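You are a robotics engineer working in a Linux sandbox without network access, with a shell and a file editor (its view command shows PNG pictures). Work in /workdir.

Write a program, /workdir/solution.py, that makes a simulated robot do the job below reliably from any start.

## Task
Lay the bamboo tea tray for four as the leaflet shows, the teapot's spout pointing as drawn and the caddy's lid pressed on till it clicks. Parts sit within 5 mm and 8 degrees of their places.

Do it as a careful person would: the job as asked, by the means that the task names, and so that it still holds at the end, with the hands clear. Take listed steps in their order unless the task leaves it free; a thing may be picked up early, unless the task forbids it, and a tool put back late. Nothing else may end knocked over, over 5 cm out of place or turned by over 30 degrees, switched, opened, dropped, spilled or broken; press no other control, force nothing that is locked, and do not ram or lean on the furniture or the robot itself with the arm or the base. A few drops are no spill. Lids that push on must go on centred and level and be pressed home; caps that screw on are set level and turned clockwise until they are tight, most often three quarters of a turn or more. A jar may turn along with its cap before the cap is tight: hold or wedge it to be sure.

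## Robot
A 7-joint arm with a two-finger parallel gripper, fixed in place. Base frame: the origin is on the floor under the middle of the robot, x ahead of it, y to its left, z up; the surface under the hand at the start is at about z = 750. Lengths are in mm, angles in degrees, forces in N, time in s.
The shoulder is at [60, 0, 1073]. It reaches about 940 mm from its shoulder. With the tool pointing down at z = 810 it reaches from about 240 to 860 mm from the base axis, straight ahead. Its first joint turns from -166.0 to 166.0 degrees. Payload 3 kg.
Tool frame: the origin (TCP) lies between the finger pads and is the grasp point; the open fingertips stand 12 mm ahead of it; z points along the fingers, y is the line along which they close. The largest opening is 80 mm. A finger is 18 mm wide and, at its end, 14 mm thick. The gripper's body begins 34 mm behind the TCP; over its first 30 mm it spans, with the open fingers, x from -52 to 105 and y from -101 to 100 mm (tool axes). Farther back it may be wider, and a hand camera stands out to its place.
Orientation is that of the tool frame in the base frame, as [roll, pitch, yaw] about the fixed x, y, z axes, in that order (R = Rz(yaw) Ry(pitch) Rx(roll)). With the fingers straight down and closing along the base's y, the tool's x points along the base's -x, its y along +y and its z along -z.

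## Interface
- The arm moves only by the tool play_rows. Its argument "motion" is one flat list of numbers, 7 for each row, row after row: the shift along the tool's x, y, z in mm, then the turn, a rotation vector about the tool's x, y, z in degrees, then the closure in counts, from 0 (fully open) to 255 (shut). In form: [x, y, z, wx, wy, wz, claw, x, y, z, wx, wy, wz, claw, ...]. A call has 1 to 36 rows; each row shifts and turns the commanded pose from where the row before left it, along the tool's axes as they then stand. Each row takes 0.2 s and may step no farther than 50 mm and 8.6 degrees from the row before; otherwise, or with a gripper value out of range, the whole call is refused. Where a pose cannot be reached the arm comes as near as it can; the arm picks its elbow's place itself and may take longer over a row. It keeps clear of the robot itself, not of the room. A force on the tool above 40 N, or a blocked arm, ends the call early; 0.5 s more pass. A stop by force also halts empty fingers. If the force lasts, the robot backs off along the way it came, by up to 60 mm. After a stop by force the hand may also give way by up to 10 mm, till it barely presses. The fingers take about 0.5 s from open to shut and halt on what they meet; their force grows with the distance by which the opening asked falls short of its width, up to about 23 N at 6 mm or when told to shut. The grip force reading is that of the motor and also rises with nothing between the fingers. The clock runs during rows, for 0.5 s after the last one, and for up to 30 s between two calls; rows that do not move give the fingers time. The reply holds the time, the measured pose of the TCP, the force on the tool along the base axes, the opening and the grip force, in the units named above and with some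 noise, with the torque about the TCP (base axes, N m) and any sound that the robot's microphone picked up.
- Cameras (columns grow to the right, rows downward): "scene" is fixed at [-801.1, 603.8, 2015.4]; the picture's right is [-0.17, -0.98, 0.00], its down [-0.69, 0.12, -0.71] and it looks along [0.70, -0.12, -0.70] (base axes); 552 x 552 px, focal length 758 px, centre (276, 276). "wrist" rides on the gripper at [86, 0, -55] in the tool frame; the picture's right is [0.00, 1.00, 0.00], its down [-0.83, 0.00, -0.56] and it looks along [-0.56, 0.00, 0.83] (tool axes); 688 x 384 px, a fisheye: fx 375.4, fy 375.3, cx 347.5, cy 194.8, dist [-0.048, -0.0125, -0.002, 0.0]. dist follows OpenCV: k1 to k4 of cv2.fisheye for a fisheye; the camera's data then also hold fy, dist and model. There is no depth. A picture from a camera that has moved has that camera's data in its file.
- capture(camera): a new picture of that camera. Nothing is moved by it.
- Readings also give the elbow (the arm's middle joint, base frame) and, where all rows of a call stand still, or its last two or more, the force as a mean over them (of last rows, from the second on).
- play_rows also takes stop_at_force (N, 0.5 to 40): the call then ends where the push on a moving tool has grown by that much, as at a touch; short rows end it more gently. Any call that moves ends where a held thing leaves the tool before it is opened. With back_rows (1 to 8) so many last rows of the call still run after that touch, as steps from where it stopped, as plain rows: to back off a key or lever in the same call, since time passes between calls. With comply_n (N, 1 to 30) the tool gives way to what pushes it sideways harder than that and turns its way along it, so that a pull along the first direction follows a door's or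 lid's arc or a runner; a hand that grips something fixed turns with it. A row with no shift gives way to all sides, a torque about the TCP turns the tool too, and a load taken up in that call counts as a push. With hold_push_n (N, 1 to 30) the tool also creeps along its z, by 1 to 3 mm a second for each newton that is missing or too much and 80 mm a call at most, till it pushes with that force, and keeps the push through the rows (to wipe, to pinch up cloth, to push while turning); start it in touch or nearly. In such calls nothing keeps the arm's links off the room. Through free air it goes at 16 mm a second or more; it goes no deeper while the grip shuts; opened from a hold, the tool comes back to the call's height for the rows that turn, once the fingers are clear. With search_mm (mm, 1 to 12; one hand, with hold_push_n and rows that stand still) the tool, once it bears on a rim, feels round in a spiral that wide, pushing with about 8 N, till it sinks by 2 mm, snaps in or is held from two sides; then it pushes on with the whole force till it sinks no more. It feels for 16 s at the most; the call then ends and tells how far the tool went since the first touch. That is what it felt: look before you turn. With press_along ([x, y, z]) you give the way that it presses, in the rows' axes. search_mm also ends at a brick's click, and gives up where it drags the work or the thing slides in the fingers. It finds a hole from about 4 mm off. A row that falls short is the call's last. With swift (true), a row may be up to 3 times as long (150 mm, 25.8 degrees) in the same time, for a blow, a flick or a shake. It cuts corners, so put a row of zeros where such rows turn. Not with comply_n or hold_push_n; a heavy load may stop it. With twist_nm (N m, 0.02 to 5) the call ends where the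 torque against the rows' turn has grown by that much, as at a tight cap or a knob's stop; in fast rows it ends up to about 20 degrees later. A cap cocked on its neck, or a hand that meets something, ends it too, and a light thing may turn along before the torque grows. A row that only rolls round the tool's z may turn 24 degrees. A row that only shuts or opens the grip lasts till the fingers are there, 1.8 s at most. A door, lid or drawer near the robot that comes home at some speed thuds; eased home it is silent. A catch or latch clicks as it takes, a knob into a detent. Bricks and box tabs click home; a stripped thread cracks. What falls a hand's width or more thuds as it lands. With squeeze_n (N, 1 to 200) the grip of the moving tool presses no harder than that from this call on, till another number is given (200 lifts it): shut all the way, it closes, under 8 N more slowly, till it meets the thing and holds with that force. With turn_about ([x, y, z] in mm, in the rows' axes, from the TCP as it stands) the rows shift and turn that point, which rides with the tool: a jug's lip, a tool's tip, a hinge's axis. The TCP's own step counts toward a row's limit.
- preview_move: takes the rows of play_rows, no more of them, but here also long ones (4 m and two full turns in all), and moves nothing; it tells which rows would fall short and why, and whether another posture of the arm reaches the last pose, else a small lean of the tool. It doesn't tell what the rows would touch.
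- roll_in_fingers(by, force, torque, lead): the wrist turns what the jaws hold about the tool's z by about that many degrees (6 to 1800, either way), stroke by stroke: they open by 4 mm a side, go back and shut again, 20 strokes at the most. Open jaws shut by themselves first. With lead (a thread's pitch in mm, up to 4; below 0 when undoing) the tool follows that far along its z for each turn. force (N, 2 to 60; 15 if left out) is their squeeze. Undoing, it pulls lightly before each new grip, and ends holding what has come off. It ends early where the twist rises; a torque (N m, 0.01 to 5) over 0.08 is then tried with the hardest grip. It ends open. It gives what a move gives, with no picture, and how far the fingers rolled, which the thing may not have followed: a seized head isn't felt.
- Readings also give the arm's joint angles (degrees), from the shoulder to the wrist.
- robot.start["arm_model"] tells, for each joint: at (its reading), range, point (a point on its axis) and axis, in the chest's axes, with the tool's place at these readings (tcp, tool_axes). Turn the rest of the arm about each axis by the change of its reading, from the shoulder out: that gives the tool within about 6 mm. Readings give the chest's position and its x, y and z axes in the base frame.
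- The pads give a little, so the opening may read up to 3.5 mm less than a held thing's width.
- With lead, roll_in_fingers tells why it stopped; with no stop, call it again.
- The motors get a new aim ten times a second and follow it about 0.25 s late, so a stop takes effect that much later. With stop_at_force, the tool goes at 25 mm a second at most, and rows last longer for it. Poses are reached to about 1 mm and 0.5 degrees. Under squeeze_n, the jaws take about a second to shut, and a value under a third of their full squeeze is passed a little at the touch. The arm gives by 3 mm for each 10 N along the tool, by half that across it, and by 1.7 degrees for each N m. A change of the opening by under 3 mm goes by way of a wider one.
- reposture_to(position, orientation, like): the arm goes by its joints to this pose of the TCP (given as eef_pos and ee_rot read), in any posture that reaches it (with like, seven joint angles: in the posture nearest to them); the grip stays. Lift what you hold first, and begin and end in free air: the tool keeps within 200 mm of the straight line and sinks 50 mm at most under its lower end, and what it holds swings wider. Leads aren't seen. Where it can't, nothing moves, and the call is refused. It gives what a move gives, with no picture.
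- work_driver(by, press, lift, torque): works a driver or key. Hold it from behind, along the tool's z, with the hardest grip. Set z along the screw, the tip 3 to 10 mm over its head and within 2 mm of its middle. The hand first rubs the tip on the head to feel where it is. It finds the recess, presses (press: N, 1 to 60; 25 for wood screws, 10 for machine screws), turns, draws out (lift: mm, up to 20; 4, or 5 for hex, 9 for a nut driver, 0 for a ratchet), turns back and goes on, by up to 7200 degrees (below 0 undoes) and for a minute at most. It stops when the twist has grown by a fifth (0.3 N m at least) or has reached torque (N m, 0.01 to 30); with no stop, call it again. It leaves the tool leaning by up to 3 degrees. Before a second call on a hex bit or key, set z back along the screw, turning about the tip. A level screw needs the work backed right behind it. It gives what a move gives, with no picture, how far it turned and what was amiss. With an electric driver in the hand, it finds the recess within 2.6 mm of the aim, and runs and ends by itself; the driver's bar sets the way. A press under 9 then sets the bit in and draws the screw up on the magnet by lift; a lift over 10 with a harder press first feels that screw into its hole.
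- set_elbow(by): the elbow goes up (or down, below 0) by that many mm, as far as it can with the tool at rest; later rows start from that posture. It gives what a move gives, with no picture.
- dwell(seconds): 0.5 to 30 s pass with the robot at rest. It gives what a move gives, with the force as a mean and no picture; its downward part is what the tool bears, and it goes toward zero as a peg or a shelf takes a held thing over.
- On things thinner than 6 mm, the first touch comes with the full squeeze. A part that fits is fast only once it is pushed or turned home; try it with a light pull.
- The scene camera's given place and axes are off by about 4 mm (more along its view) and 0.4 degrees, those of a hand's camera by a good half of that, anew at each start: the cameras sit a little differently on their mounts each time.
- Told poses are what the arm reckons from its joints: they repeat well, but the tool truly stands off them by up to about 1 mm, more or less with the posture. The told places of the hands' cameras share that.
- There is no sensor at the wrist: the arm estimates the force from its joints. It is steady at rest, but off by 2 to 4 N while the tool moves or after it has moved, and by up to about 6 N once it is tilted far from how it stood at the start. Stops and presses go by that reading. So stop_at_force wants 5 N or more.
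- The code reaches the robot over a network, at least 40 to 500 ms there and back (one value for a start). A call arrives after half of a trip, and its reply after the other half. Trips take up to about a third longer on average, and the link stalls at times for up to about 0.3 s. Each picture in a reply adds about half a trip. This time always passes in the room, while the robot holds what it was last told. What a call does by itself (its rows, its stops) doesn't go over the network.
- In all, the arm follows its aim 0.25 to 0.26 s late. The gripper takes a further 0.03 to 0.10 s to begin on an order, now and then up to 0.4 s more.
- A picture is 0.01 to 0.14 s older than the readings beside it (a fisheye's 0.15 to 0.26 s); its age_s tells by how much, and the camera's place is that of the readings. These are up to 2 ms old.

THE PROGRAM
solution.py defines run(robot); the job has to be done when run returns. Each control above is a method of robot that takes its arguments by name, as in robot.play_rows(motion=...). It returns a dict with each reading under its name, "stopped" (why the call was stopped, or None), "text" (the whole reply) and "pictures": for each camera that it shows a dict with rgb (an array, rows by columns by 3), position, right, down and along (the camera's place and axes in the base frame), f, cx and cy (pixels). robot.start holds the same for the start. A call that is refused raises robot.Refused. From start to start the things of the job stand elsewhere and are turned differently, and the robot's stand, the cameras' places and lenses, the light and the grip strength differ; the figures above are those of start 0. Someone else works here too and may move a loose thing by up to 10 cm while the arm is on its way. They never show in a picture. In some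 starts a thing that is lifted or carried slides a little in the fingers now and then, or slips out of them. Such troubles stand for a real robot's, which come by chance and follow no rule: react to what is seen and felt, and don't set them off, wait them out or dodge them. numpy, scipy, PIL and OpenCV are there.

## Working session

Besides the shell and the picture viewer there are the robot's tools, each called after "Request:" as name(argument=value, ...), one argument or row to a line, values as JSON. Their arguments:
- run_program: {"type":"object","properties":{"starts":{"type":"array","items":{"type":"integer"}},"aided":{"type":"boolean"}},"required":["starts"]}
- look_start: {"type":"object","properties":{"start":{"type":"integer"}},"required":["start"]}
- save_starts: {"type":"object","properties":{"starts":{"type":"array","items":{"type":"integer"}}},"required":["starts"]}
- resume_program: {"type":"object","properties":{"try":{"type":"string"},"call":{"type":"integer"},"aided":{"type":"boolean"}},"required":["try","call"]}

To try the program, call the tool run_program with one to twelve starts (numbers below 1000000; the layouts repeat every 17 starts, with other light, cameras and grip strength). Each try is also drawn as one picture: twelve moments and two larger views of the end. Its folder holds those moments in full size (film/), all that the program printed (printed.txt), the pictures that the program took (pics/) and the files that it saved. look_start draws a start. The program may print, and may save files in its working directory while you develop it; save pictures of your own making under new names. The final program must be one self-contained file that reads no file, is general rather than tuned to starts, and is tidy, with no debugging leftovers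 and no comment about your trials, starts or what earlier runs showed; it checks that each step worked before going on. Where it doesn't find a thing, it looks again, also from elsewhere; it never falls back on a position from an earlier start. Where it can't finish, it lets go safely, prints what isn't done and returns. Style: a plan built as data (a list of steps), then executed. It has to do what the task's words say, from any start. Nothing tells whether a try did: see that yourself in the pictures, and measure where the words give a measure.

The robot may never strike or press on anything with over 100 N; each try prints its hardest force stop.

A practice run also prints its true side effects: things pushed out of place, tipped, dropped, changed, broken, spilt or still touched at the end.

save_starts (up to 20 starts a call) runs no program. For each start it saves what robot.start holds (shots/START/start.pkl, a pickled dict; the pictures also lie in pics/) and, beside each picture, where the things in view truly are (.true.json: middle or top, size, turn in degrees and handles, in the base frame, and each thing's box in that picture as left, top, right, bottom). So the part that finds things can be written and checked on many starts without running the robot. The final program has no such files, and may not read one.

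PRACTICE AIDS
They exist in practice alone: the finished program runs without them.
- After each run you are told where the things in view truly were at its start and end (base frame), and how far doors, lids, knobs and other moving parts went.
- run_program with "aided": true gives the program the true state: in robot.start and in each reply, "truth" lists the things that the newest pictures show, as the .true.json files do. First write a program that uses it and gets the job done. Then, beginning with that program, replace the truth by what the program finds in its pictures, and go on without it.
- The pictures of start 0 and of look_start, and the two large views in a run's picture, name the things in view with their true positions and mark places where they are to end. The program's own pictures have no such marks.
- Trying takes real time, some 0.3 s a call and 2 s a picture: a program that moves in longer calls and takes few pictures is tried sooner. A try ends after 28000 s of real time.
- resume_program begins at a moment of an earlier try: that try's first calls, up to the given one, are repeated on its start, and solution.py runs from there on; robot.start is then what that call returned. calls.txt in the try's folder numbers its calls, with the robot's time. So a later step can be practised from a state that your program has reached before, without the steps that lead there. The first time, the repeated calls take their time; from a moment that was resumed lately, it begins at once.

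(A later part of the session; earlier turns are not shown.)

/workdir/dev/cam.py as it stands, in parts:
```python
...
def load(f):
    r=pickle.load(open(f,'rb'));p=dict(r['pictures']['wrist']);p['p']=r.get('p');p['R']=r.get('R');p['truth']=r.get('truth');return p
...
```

```bash
cd /workdir; grep -v "^chest\|^elbow:\|^joint\|^grip_f\|^wrist_t\|^ee_rot" runs/*_start1/log.txt
```

```text
cal err [-0.1 -0.1  0.4] [-0.1 -0.1 -0. ] [1.6, -0.2, -0.8] [ 34.  14.  14. 103.  -3.  78.   2.] 3.5 None
cal err [-0.5 -0.3  0.1] [-0.1  0.2 -0.1] [0.1, -1.5, 0.1] [ 42.  17.   5. 120.  -2.  44.  88.] 8.4 None
cal err [ 0.6 -0.2  0.4] [ 0.3  0.1 -0. ] [0.2, -0.9, -0.5] [ 30.  13.  17. 131.  -7.  28.   5.] 13.0 None
cal err [-0.5 -0.1  0.1] [ 0.1  0.1 -0.2] [1.3, 1.4, -0.1] [ 18.  19.  29. 120. -13.  44. -77.] 17.6 None
survey err [-0.6  0.2 -0.8] [ 0.2 -0.1 -0.1] [1.4, -0.6, 0.2] [ 52.  35.  23.  82. -14.  66.   8.] 21.6 None
survey err [-0.3 -0.  -0.7] [-0.  -0.  -0.3] [1.1, -0.1, -0.4] [ 66.  41.  27.  72. -18.  76.   9.] 24.8 None
survey err [-0.7  0.5 -0.1] [0.1 0.2 0.2] [0.3, 0.1, -0.2] [54. 23. 28. 97. -9. 83.  6.] 27.9 None
survey err [-0.1 -0.1  0.2] [-0.1 -0.1  0. ] [3.0, 0.1, 0.9] [ 33.  -0.  14. 126.  -0.  74.   0.] 31.5 None
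survey err [-0.5 -0.   0.7] [ 0.1 -0.2  0.1] [1.9, -1.9, 0.0] [20. 22. -4. 96.  1. 82. -1.] 35.2 None
survey err [-0.7 -0.   0.1] [-0.2  0.1  0.2] [1.9, -0.5, -0.3] [13. 36. -6. 75.  3. 74. -2.] 38.2 None
survey err [-0.9  0.1  0.4] [ 0.1  0.  -0.1] [0.7, -0.6, -0.2] [24. 38.  0. 74.  0. 68.  0.] 41.5 None
go err [-0.8 -0.4 -0.6] [-0.1  0.1  0. ] [1.3, -1.2, -1.6] [ 37.  17.  10. 128.  -5.  36.   5.] 45.1 None
still err [-0.8 -0.5 -0.5] [-0.1  0.3  0. ] [0.8, -1.0, -1.3] [ 37.  17.  10. 128.  -5.  36.   5.] 46.2 None
still err [-0.8 -0.5 -0.5] [-0.1  0.3  0. ] [1.1, -1.2, -1.4] [ 37.  17.  10. 128.  -5.  36.   5.] 47.4 None
still err [-0.8 -0.5 -0.5] [-0.1  0.3  0. ] [0.4, -1.0, -0.6] [ 37.  17.  10. 128.  -5.  36.   5.] 48.6 None
.3x err [-1.1 -0.5 -0.5] [-0.1  0.3  0. ] [0.2, -1.1, -0.7] [ 37.  17.  10. 128.  -5.  36.   5.] 49.7 None
.3x err [-0.6 -0.8 -0.1] [-0.2  0.2  0. ] [0.9, -0.6, -0.1] [ 37.  17.  10. 128.  -5.  36.   5.] 50.9 None
.3x err [-0.6 -1.  -0.3] [-0.1  0.3  0. ] [-0.1, 0.1, -1.5] [ 37.  17.  10. 128.  -5.  36.   5.] 52.1 None
.3x err [-0.8 -0.9 -0.2] [-0.1  0.3  0. ] [0.4, 0.2, -2.0] [ 37.  17.  10. 128.  -5.  36.   5.] 53.2 None
.3x err [-1.1 -0.2 -0.4] [-0.1  0.3  0. ] [1.1, 0.4, -2.7] [ 37.  17.  10. 128.  -5.  36.   5.] 54.4 None
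.3x err [-1.4 -0.2 -0.4] [-0.1  0.3  0. ] [0.8, 0.1, -2.7] [ 37.  17.  10. 128.  -5.  36.   5.] 55.5 None
-.5x err [-0.9 -0.7  0.1] [-0.1  0.3  0. ] [1.2, -0.2, -3.0] [ 37.  17.  10. 128.  -5.  36.   5.] 56.7 None
-.5x err [ 0.1 -0.2 -0.3] [-0.2  0.2  0. ] [0.2, 0.0, -2.1] [ 37.  17.  10. 127.  -5.  36.   5.] 57.9 None
-.5x err [-0.7 -0.5 -0.7] [-0.2  0.2  0. ] [1.4, 0.9, -0.5] [ 37.  17.  10. 127.  -5.  36.   5.] 59.0 None
-.5x err [-0.7  0.3 -0.1] [-0.2  0.2  0. ] [0.4, -1.2, -0.6] [ 37.  18.  10. 127.  -5.  36.   5.] 60.2 None
elbow err [ 0.  -0.7 -0.2] [-0.2  0.2 -0.1] [1.1, -2.1, 0.7] [-17.  39.  65. 124. -49.  50.  34.] 62.6 None
clock: 62.6
eef_pos: [434.3, 401.3, 877.9]
contact_force: [1.1, -2.1, 0.7]
opening: 80.0
still err [-0.5 -0.3 -0.2] [-0.2  0.2  0. ] [1.3, -1.5, 1.0] [-17.  39.  65. 124. -49.  49.  34.] 63.8 None
elbow err [-0.5 -0.2 -0.5] [-0.1  0.1  0. ] [0.1, 1.1, -0.5] [ 28.  18.  19. 127. -10.  36.   9.] 66.0 None
clock: 66.0
eef_pos: [433.8, 401.8, 877.6]
contact_force: [0.1, 1.1, -0.5]
opening: 80.0
out of reach, approached as far as the arm can: row 1
still err [-0.5 -0.4 -0.7] [-0.1 -0.   0. ] [-0.1, 1.8, -0.9] [ 28.  18.  19. 127. -10.  36.   9.] 67.2 None
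low err [-0.9 -0.5 -0.4] [-0.2  0.1 -0.1] [1.3, 0.4, -1.0] [ 30.  27.  16. 127. -15.  28.  12.] 69.1 None
[433.6 399.4 809.7]
touch err [0. 0. 0.] [0. 0. 0.] [0.9, -1.2, -0.7] [ 31.  29.  15. 126. -16.  26.  13.] 71.7 stopped in row 9: the force on the tool passed its limit at 40 N (the readings are from after the stop); the commanded pose is now the measured one
clock: 71.7
eef_pos: [433.5, 399.8, 793.8]
contact_force: [0.9, -1.2, -0.7]
opening: 0.0
stops so far: 1, the hardest at 40 N
stopped in row 9: the force on the tool passed its limit at 40 N (the readings are from after the stop); the commanded pose is now the measured one
still err [0.  0.1 0.2] [0. 0. 0.] [1.4, -1.5, -0.1] [ 31.  29.  15. 126. -16.  26.  13.] 73.1 None
still err [0.  0.1 0.2] [0. 0. 0.] [1.4, -1.8, -0.7] [ 31.  29.  15. 126. -16.  26.  13.] 74.5 None
step err [0.1 0.1 1. ] [ 0. -0. -0.] [1.9, -2.3, 1.6] [ 31.  29.  15. 126. -16.  26.  13.] 76.0 None
[433.6 399.9 793.8]
step err [0.1 0.1 2. ] [-0. -0. -0.] [1.2, -3.1, 4.3] [ 31.  29.  15. 126. -16.  26.  13.] 77.6 None
[433.6 399.9 793.8]
step err [0.1 0.1 1. ] [-0. -0. -0.] [1.6, -2.3, 2.0] [ 31.  29.  15. 126. -16.  26.  13.] 79.1 None
[433.6 399.9 793.8]
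step err [0. 0. 0.] [-0. -0. -0.] [1.7, -2.0, -0.1] [ 31.  29.  15. 126. -16.  26.  13.] 80.7 None
[433.5 399.8 793.8]
step err [ 0.1 -0.2 -0.2] [-0. -0. -0.] [1.5, -0.9, 0.8] [ 31.  29.  15. 126. -16.  26.  13.] 82.4 None
[433.6 399.6 794.6]
step err [ 0.3 -0.1  0. ] [-0. -0. -0.] [1.3, 0.6, -0.6] [ 31.  29.  15. 126. -16.  27.  13.] 84.0 None
[433.8 399.7 795.8]
up err [-0.2 -0.2  0.4] [-0. -0. -0.] [2.0, 0.5, -0.5] [ 28.  21.  18. 128. -12.  33.  10.] 85.5 None
```

```bash
cd /workdir; (cat src/a_data.py src/b_vision.py src/d_arm.py dev/g3.py; echo TEST=False) > solution.py
```

```text
(no output)
```

Request:
run_program(
  starts=[2,6,10,12,13,11],
)

```text
start 2: the program ran to its end; ended at 35 s after 22 calls; force stops 0; side effects: none; picture: runs/005_start2/film.png
truly, at the start (base frame, mm): bamboo tea tray middle [526.0, 134.0, 766.0], turned -91.0 degrees; pot dish middle [378.0, 392.0, 762.0], turned -90.0 degrees; teapot middle [478.0, 492.0, 782.0], turned -90.0 degrees; infuser middle [452.0, 629.0, 773.0], turned 143.0 degrees; teapot lid middle [483.0, 369.0, 769.0], turned -90.0 degrees; tea pitcher middle [637.0, 644.0, 781.0], turned -31.0 degrees; tea strainer middle [686.0, 537.0, 760.0], turned 119.0 degrees; tea caddy middle [578.0, -200.0, 785.0], turned -57.0 degrees; coaster middle [350.0, 14.0, 756.0], turned 118.0 degrees; tea cup middle [751.0, -367.0, 767.0], turned 72.0 degrees; coaster middle [474.0, -152.0, 760.0], turned 60.0 degrees; tea cup middle [573.0, -87.0, 771.0], turned -7.0 degrees; coaster middle [430.0, -362.0, 756.0], turned 41.0 degrees; tea cup middle [448.0, -263.0, 771.0], turned 39.0 degrees; coaster middle [385.0, -101.0, 760.0], turned -177.0 degrees; tea cup middle [550.0, -360.0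, 767.0], turned -155.0 degrees
truly, at the end (base frame, mm): bamboo tea tray middle [526.0, 134.0, 766.0], turned -91.0 degrees; pot dish middle [378.0, 392.0, 762.0], turned -90.0 degrees; teapot middle [478.0, 492.0, 782.0], turned -90.0 degrees; infuser middle [452.0, 629.0, 773.0], turned 143.0 degrees; teapot lid middle [483.0, 369.0, 769.0], turned -90.0 degrees; tea pitcher middle [637.0, 644.0, 781.0], turned -31.0 degrees; tea strainer middle [686.0, 537.0, 760.0], turned 119.0 degrees; tea caddy middle [578.0, -200.0, 785.0], turned -57.0 degrees; coaster middle [350.0, 14.0, 756.0], turned 118.0 degrees; tea cup middle [751.0, -367.0, 767.0], turned 72.0 degrees; coaster middle [474.0, -152.0, 760.0], turned 60.0 degrees; tea cup middle [573.0, -87.0, 771.0], turned -7.0 degrees; coaster middle [430.0, -362.0, 756.0], turned 41.0 degrees; tea cup middle [448.0, -263.0, 771.0], turned 39.0 degrees; coaster middle [385.0, -101.0, 760.0], turned -177.0 degrees; tea cup middle [550.0, -360.0, 767.0], turned -155.0 degrees
tray [525.3 134.7 781.9] -90.46661583575707 [ 85.1  -0.4 -54. ] [-1.7  2.7  0.5] 0.8179213763350138

start 6: the program ran to its end; ended at 32 s after 22 calls; force stops 0; side effects: none; picture: runs/005_start6/film.png
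truly, at the start (base frame, mm): bamboo tea tray middle [416.0, 394.0, 766.0], turned -45.0 degrees; pot dish middle [131.0, 474.0, 762.0], turned -45.0 degrees; teapot middle [-26.0, 666.0, 778.0], turned 171.0 degrees; infuser middle [42.0, 535.0, 777.0], turned 155.0 degrees; teapot lid middle [175.0, 378.0, 765.0], turned 84.0 degrees; tea pitcher middle [181.0, 643.0, 785.0], turned 7.0 degrees; tea strainer middle [259.0, 793.0, 760.0], turned 146.0 degrees; tea caddy middle [779.0, 59.0, 781.0], turned -133.0 degrees; coaster middle [272.0, 282.0, 756.0], turned -20.0 degrees; tea cup middle [909.0, 171.0, 767.0], turned -107.0 degrees; coaster middle [373.0, 187.0, 756.0], turned 176.0 degrees; tea cup middle [802.0, 261.0, 767.0], turned -92.0 degrees; coaster middle [584.0, -7.0, 760.0], turned -45.0 degrees; tea cup middle [660.0, 200.0, 771.0], turned 94.0 degrees; coaster middle [729.0, -8.0, 756.0], turned 54.0 degrees; tea cup middle [619.0, 282.0, 771.0], turned 69.0 degrees
truly, at the end (base frame, mm): bamboo tea tray middle [416.0, 394.0, 766.0], turned -45.0 degrees; pot dish middle [131.0, 474.0, 762.0], turned -45.0 degrees; teapot middle [-26.0, 666.0, 778.0], turned 171.0 degrees; infuser middle [42.0, 535.0, 777.0], turned 155.0 degrees; teapot lid middle [175.0, 378.0, 765.0], turned 84.0 degrees; tea pitcher middle [181.0, 643.0, 785.0], turned 7.0 degrees; tea strainer middle [259.0, 793.0, 760.0], turned 146.0 degrees; tea caddy middle [779.0, 59.0, 781.0], turned -133.0 degrees; coaster middle [272.0, 282.0, 756.0], turned -20.0 degrees; tea cup middle [909.0, 171.0, 767.0], turned -107.0 degrees; coaster middle [373.0, 187.0, 756.0], turned 176.0 degrees; tea cup middle [802.0, 261.0, 767.0], turned -92.0 degrees; coaster middle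 [584.0, -7.0, 760.0], turned -45.0 degrees; tea cup middle [660.0, 200.0, 771.0], turned 94.0 degrees; coaster middle [729.0, -8.0, 756.0], turned 54.0 degrees; tea cup middle [619.0, 282.0, 771.0], turned 69.0 degrees
tray [416.7 394.  780.6] -45.261247536082564 [ 86.1   0.1 -53.9] [-3.9 -0.2 -0.6] 0.857949523179768

start 10: the program ran to its end; ended at 32 s after 22 calls; force stops 0; side effects: none; picture: runs/005_start10/film.png
truly, at the start (base frame, mm): bamboo tea tray middle [310.0, 429.0, 766.0], turned -45.0 degrees; pot dish middle [15.0, 529.0, 762.0], turned 135.0 degrees; teapot middle [-123.0, 729.0, 778.0], turned -2.0 degrees; infuser middle [82.0, 656.0, 777.0], turned 72.0 degrees; teapot lid middle [126.0, 351.0, 765.0], turned -75.0 degrees; tea pitcher middle [25.0, 828.0, 781.0], turned -6.0 degrees; tea strainer middle [223.0, 769.0, 760.0], turned 103.0 degrees; tea caddy middle [633.0, 243.0, 785.0], turned 60.0 degrees; coaster middle [545.0, 190.0, 760.0], turned 33.0 degrees; tea cup middle [684.0, 315.0, 767.0], turned 53.0 degrees; coaster middle [278.0, 216.0, 756.0], turned -93.0 degrees; tea cup middle [503.0, 289.0, 771.0], turned -115.0 degrees; coaster middle [415.0, 104.0, 760.0], turned 126.0 degrees; tea cup middle [464.0, 222.0, 771.0], turned 113.0 degrees; coaster middle [641.0, 33.0, 756.0], turned 94.0 degrees; tea cup middle [461.0, 499.0, 767.0], turned -31.0 degrees
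truly, at the end (base frame, mm): bamboo tea tray middle [310.0, 429.0, 766.0], turned -45.0 degrees; pot dish middle [15.0, 529.0, 762.0], turned 135.0 degrees; teapot middle [-123.0, 729.0, 778.0], turned -2.0 degrees; infuser middle [82.0, 656.0, 777.0], turned 72.0 degrees; teapot lid middle [126.0, 351.0, 765.0], turned -75.0 degrees; tea pitcher middle [25.0, 828.0, 781.0], turned -6.0 degrees; tea strainer middle [223.0, 769.0, 760.0], turned 103.0 degrees; tea caddy middle [633.0, 243.0, 785.0], turned 60.0 degrees; coaster middle [545.0, 190.0, 760.0], turned 33.0 degrees; tea cup middle [684.0, 315.0, 767.0], turned 53.0 degrees; coaster middle [278.0, 216.0, 756.0], turned -93.0 degrees; tea cup middle [503.0, 289.0, 771.0], turned -115.0 degrees; coaster middle [415.0, 104.0, 760.0], turned 126.0 degrees; tea cup middle [464.0, 222.0, 771.0], turned 113.0 degrees; coaster middle [641.0, 33.0, 756.0], turned 94.0 degrees; tea cup middle [461.0, 499.0, 767.0], turned -31.0 degrees
tray [310.3 429.5 780. ] -44.99878266792768 [ 86.8   0.1 -54. ] [-0.8 -1.6  0.4] 0.8400015802797224

start 12: the program ran to its end; ended at 39 s after 24 calls; force stops 0; side effects: none; picture: runs/005_start12/film.png
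truly, at the start (base frame, mm): bamboo tea tray middle [443.0, 486.0, 766.0], turned -44.0 degrees; pot dish middle [240.0, 389.0, 758.0], turned 3.0 degrees; teapot middle [100.0, 607.0, 782.0], turned -59.0 degrees; infuser middle [16.0, 781.0, 773.0], turned -10.0 degrees; teapot lid middle [252.0, 621.0, 769.0], turned -58.0 degrees; tea pitcher middle [272.0, 848.0, 781.0], turned -111.0 degrees; tea strainer middle [224.0, 728.0, 764.0], turned -156.0 degrees; tea caddy middle [790.0, 128.0, 781.0], turned 117.0 degrees; coaster middle [540.0, 211.0, 760.0], turned -20.0 degrees; tea cup middle [732.0, 197.0, 771.0], turned 82.0 degrees; coaster middle [618.0, 154.0, 760.0], turned -49.0 degrees; tea cup middle [641.0, 346.0, 771.0], turned 100.0 degrees; coaster middle [340.0, 317.0, 756.0], turned 145.0 degrees; tea cup middle [759.0, 367.0, 767.0], turned -144.0 degrees; caddy lid middle [303.0, 684.0, 761.0], turned -45.0 degrees; cream tray middle [162.0, 663.0, 755.0], turned -45.0 degrees
truly, at the end (base frame, mm): bamboo tea tray middle [443.0, 486.0, 766.0], turned -44.0 degrees; pot dish middle [240.0, 389.0, 758.0], turned 3.0 degrees; teapot middle [100.0, 607.0, 782.0], turned -59.0 degrees; infuser middle [16.0, 781.0, 773.0], turned -10.0 degrees; teapot lid middle [252.0, 621.0, 769.0], turned -58.0 degrees; tea pitcher middle [272.0, 848.0, 781.0], turned -111.0 degrees; tea strainer middle [224.0, 728.0, 764.0], turned -156.0 degrees; tea caddy middle [790.0, 128.0, 781.0], turned 117.0 degrees; coaster middle [540.0, 211.0, 760.0], turned -20.0 degrees; tea cup middle [732.0, 197.0, 771.0], turned 82.0 degrees; coaster middle [618.0, 154.0, 760.0], turned -49.0 degrees; tea cup middle [641.0, 346.0, 771.0], turned 100.0 degrees; coaster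 middle [340.0, 317.0, 756.0], turned 145.0 degrees; tea cup middle [759.0, 367.0, 767.0], turned -144.0 degrees; caddy lid middle [303.0, 684.0, 761.0], turned -45.0 degrees; tea leaflet middle [591.0, 743.0, 883.0], turned -33.0 degrees
tray [669.1 628.3 781.4] 16.05512622125261 [ 86.1  -0.4 -54. ] [ 0.2 -0.3  0. ] 0.07583859846134934

start 13: the program ran to its end; ended at 34 s after 22 calls; force stops 0; side effects: none; picture: runs/005_start13/film.png
truly, at the start (base frame, mm): bamboo tea tray middle [623.0, 134.0, 766.0], turned -90.0 degrees; pot dish middle [469.0, 419.0, 762.0], turned -72.0 degrees; teapot middle [578.0, 492.0, 782.0], turned -90.0 degrees; infuser middle [555.0, 616.0, 773.0], turned 106.0 degrees; teapot lid middle [651.0, 359.0, 769.0], turned -67.0 degrees; tea pitcher middle [698.0, 458.0, 785.0], turned 126.0 degrees; tea strainer middle [659.0, 655.0, 760.0], turned 77.0 degrees; tea caddy middle [714.0, -384.0, 781.0], turned -85.0 degrees; coaster middle [437.0, 36.0, 756.0], turned 27.0 degrees; tea cup middle [621.0, -288.0, 771.0], turned -163.0 degrees; coaster middle [520.0, -94.0, 760.0], turned 176.0 degrees; tea cup middle [664.0, -91.0, 771.0], turned 129.0 degrees; coaster middle [431.0, -340.0, 756.0], turned -180.0 degrees; tea cup middle [621.0, -386.0, 767.0], turned -166.0 degrees; coaster middle [555.0, -202.0, 760.0], turned -13.0 degrees; tea cup middle [775.0, -47.0, 767.0], turned -88.0 degrees
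truly, at the end (base frame, mm): bamboo tea tray middle [623.0, 134.0, 766.0], turned -90.0 degrees; pot dish middle [469.0, 419.0, 762.0], turned -72.0 degrees; teapot middle [578.0, 492.0, 782.0], turned -90.0 degrees; infuser middle [555.0, 616.0, 773.0], turned 106.0 degrees; teapot lid middle [651.0, 359.0, 769.0], turned -67.0 degrees; tea pitcher middle [698.0, 458.0, 785.0], turned 126.0 degrees; tea strainer middle [659.0, 655.0, 760.0], turned 77.0 degrees; tea caddy middle [714.0, -384.0, 781.0], turned -85.0 degrees; coaster middle [437.0, 36.0, 756.0], turned 27.0 degrees; tea cup middle [621.0, -288.0, 771.0], turned -163.0 degrees; coaster middle [520.0, -94.0, 760.0], turned 176.0 degrees; tea cup middle [664.0, -91.0, 771.0], turned 129.0 degrees; coaster middle [431.0, -340.0, 756.0], turned -180.0 degrees; tea cup middle [621.0, -386.0, 767.0], turned -166.0 degrees; coaster middle [555.0, -202.0, 760.0], turned -13.0 degrees; tea cup middle [775.0, -47.0, 767.0], turned -88.0 degrees
tray [623.4 133.8 786.4] -90.05180724602153 [ 80.5  -0.3 -54.2] [ 0.   0.6 -0.7] 0.7648470228991219

start 11: the program ran to its end; ended at 34 s after 22 calls; force stops 0; side effects: none; picture: runs/005_start11/film.png
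truly, at the start (base frame, mm): bamboo tea tray middle [523.0, -16.0, 766.0], turned -90.0 degrees; pot dish middle [378.0, 242.0, 762.0], turned -90.0 degrees; teapot middle [478.0, 342.0, 782.0], turned -90.0 degrees; infuser middle [469.0, 504.0, 773.0], turned 93.0 degrees; teapot lid middle [483.0, 219.0, 769.0], turned -90.0 degrees; tea pitcher middle [623.0, 392.0, 785.0], turned 119.0 degrees; tea strainer middle [783.0, 239.0, 760.0], turned 66.0 degrees; tea caddy middle [601.0, -377.0, 785.0], turned -94.0 degrees; coaster middle [342.0, 21.0, 756.0], turned 56.0 degrees; tea cup middle [709.0, -480.0, 767.0], turned -159.0 degrees; coaster middle [359.0, -360.0, 760.0], turned 159.0 degrees; tea cup middle [600.0, -233.0, 771.0], turned 6.0 degrees; coaster middle [443.0, -252.0, 760.0], turned 111.0 degrees; tea cup middle [490.0, -416.0, 771.0], turned -50.0 degrees; coaster middle [306.0, -79.0, 756.0], turned -9.0 degrees; tea cup middle [692.0, -401.0, 767.0], turned 11.0 degrees
truly, at the end (base frame, mm): bamboo tea tray middle [523.0, -16.0, 766.0], turned -90.0 degrees; pot dish middle [378.0, 242.0, 762.0], turned -90.0 degrees; teapot middle [478.0, 342.0, 782.0], turned -90.0 degrees; infuser middle [469.0, 504.0, 773.0], turned 93.0 degrees; teapot lid middle [483.0, 219.0, 769.0], turned -90.0 degrees; tea pitcher middle [623.0, 392.0, 785.0], turned 119.0 degrees; tea strainer middle [783.0, 239.0, 760.0], turned 66.0 degrees; tea caddy middle [601.0, -377.0, 785.0], turned -94.0 degrees; coaster middle [342.0, 21.0, 756.0], turned 56.0 degrees; tea cup middle [709.0, -480.0, 767.0], turned -159.0 degrees; coaster middle [359.0, -360.0, 760.0], turned 159.0 degrees; tea cup middle [600.0, -233.0, 771.0], turned 6.0 degrees; coaster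 middle [443.0, -252.0, 760.0], turned 111.0 degrees; tea cup middle [490.0, -416.0, 771.0], turned -50.0 degrees; coaster middle [306.0, -79.0, 756.0], turned -9.0 degrees; tea cup middle [692.0, -401.0, 767.0], turned 11.0 degrees
tray [523.2 -16.  780. ] -90.07149836853517 [ 84.    0.9 -54.4] [-2.7  0.5  0.1] 0.8441208393848966
```

```bash
cd /workdir; ls -l --time-style=full-iso runs/*/log.pkl; python3 -c "
import pickle,glob,cv2,numpy as np
R=[]
for f in sorted(glob.glob('runs/*/log.pkl')):
    L=pickle.load(open(f,'rb'));R.append(np.hstack([cv2.resize(L[k][1]['rgb'],(480,268),interpolation=cv2.INTER_AREA) for k in (-7,-6,-2,-1)]))
cv2.imwrite('tmp/a.png',np.vstack(R[:6])[...,::-1])"
```

```text
-rw-r--r-- 1 agent agent 8725496 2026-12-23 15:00:11.277382955 +0000 runs/004_start1/log.pkl
-rw-r--r-- 1 agent agent 8725496 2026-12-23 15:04:52.809674468 +0000 runs/005_start10/log.pkl
-rw-r--r-- 1 agent agent 8725496 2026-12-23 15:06:54.703678533 +0000 runs/005_start11/log.pkl
-rw-r--r-- 1 agent agent 9518730 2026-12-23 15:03:59.937392599 +0000 runs/005_start12/log.pkl
-rw-r--r-- 1 agent agent 8725496 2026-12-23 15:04:48.497394648 +0000 runs/005_start13/log.pkl
-rw-r--r-- 1 agent agent 8725496 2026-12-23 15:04:45.253394511 +0000 runs/005_start2/log.pkl
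-rw-r--r-- 1 agent agent 8725496 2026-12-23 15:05:41.449813718 +0000 runs/005_start6/log.pkl
```

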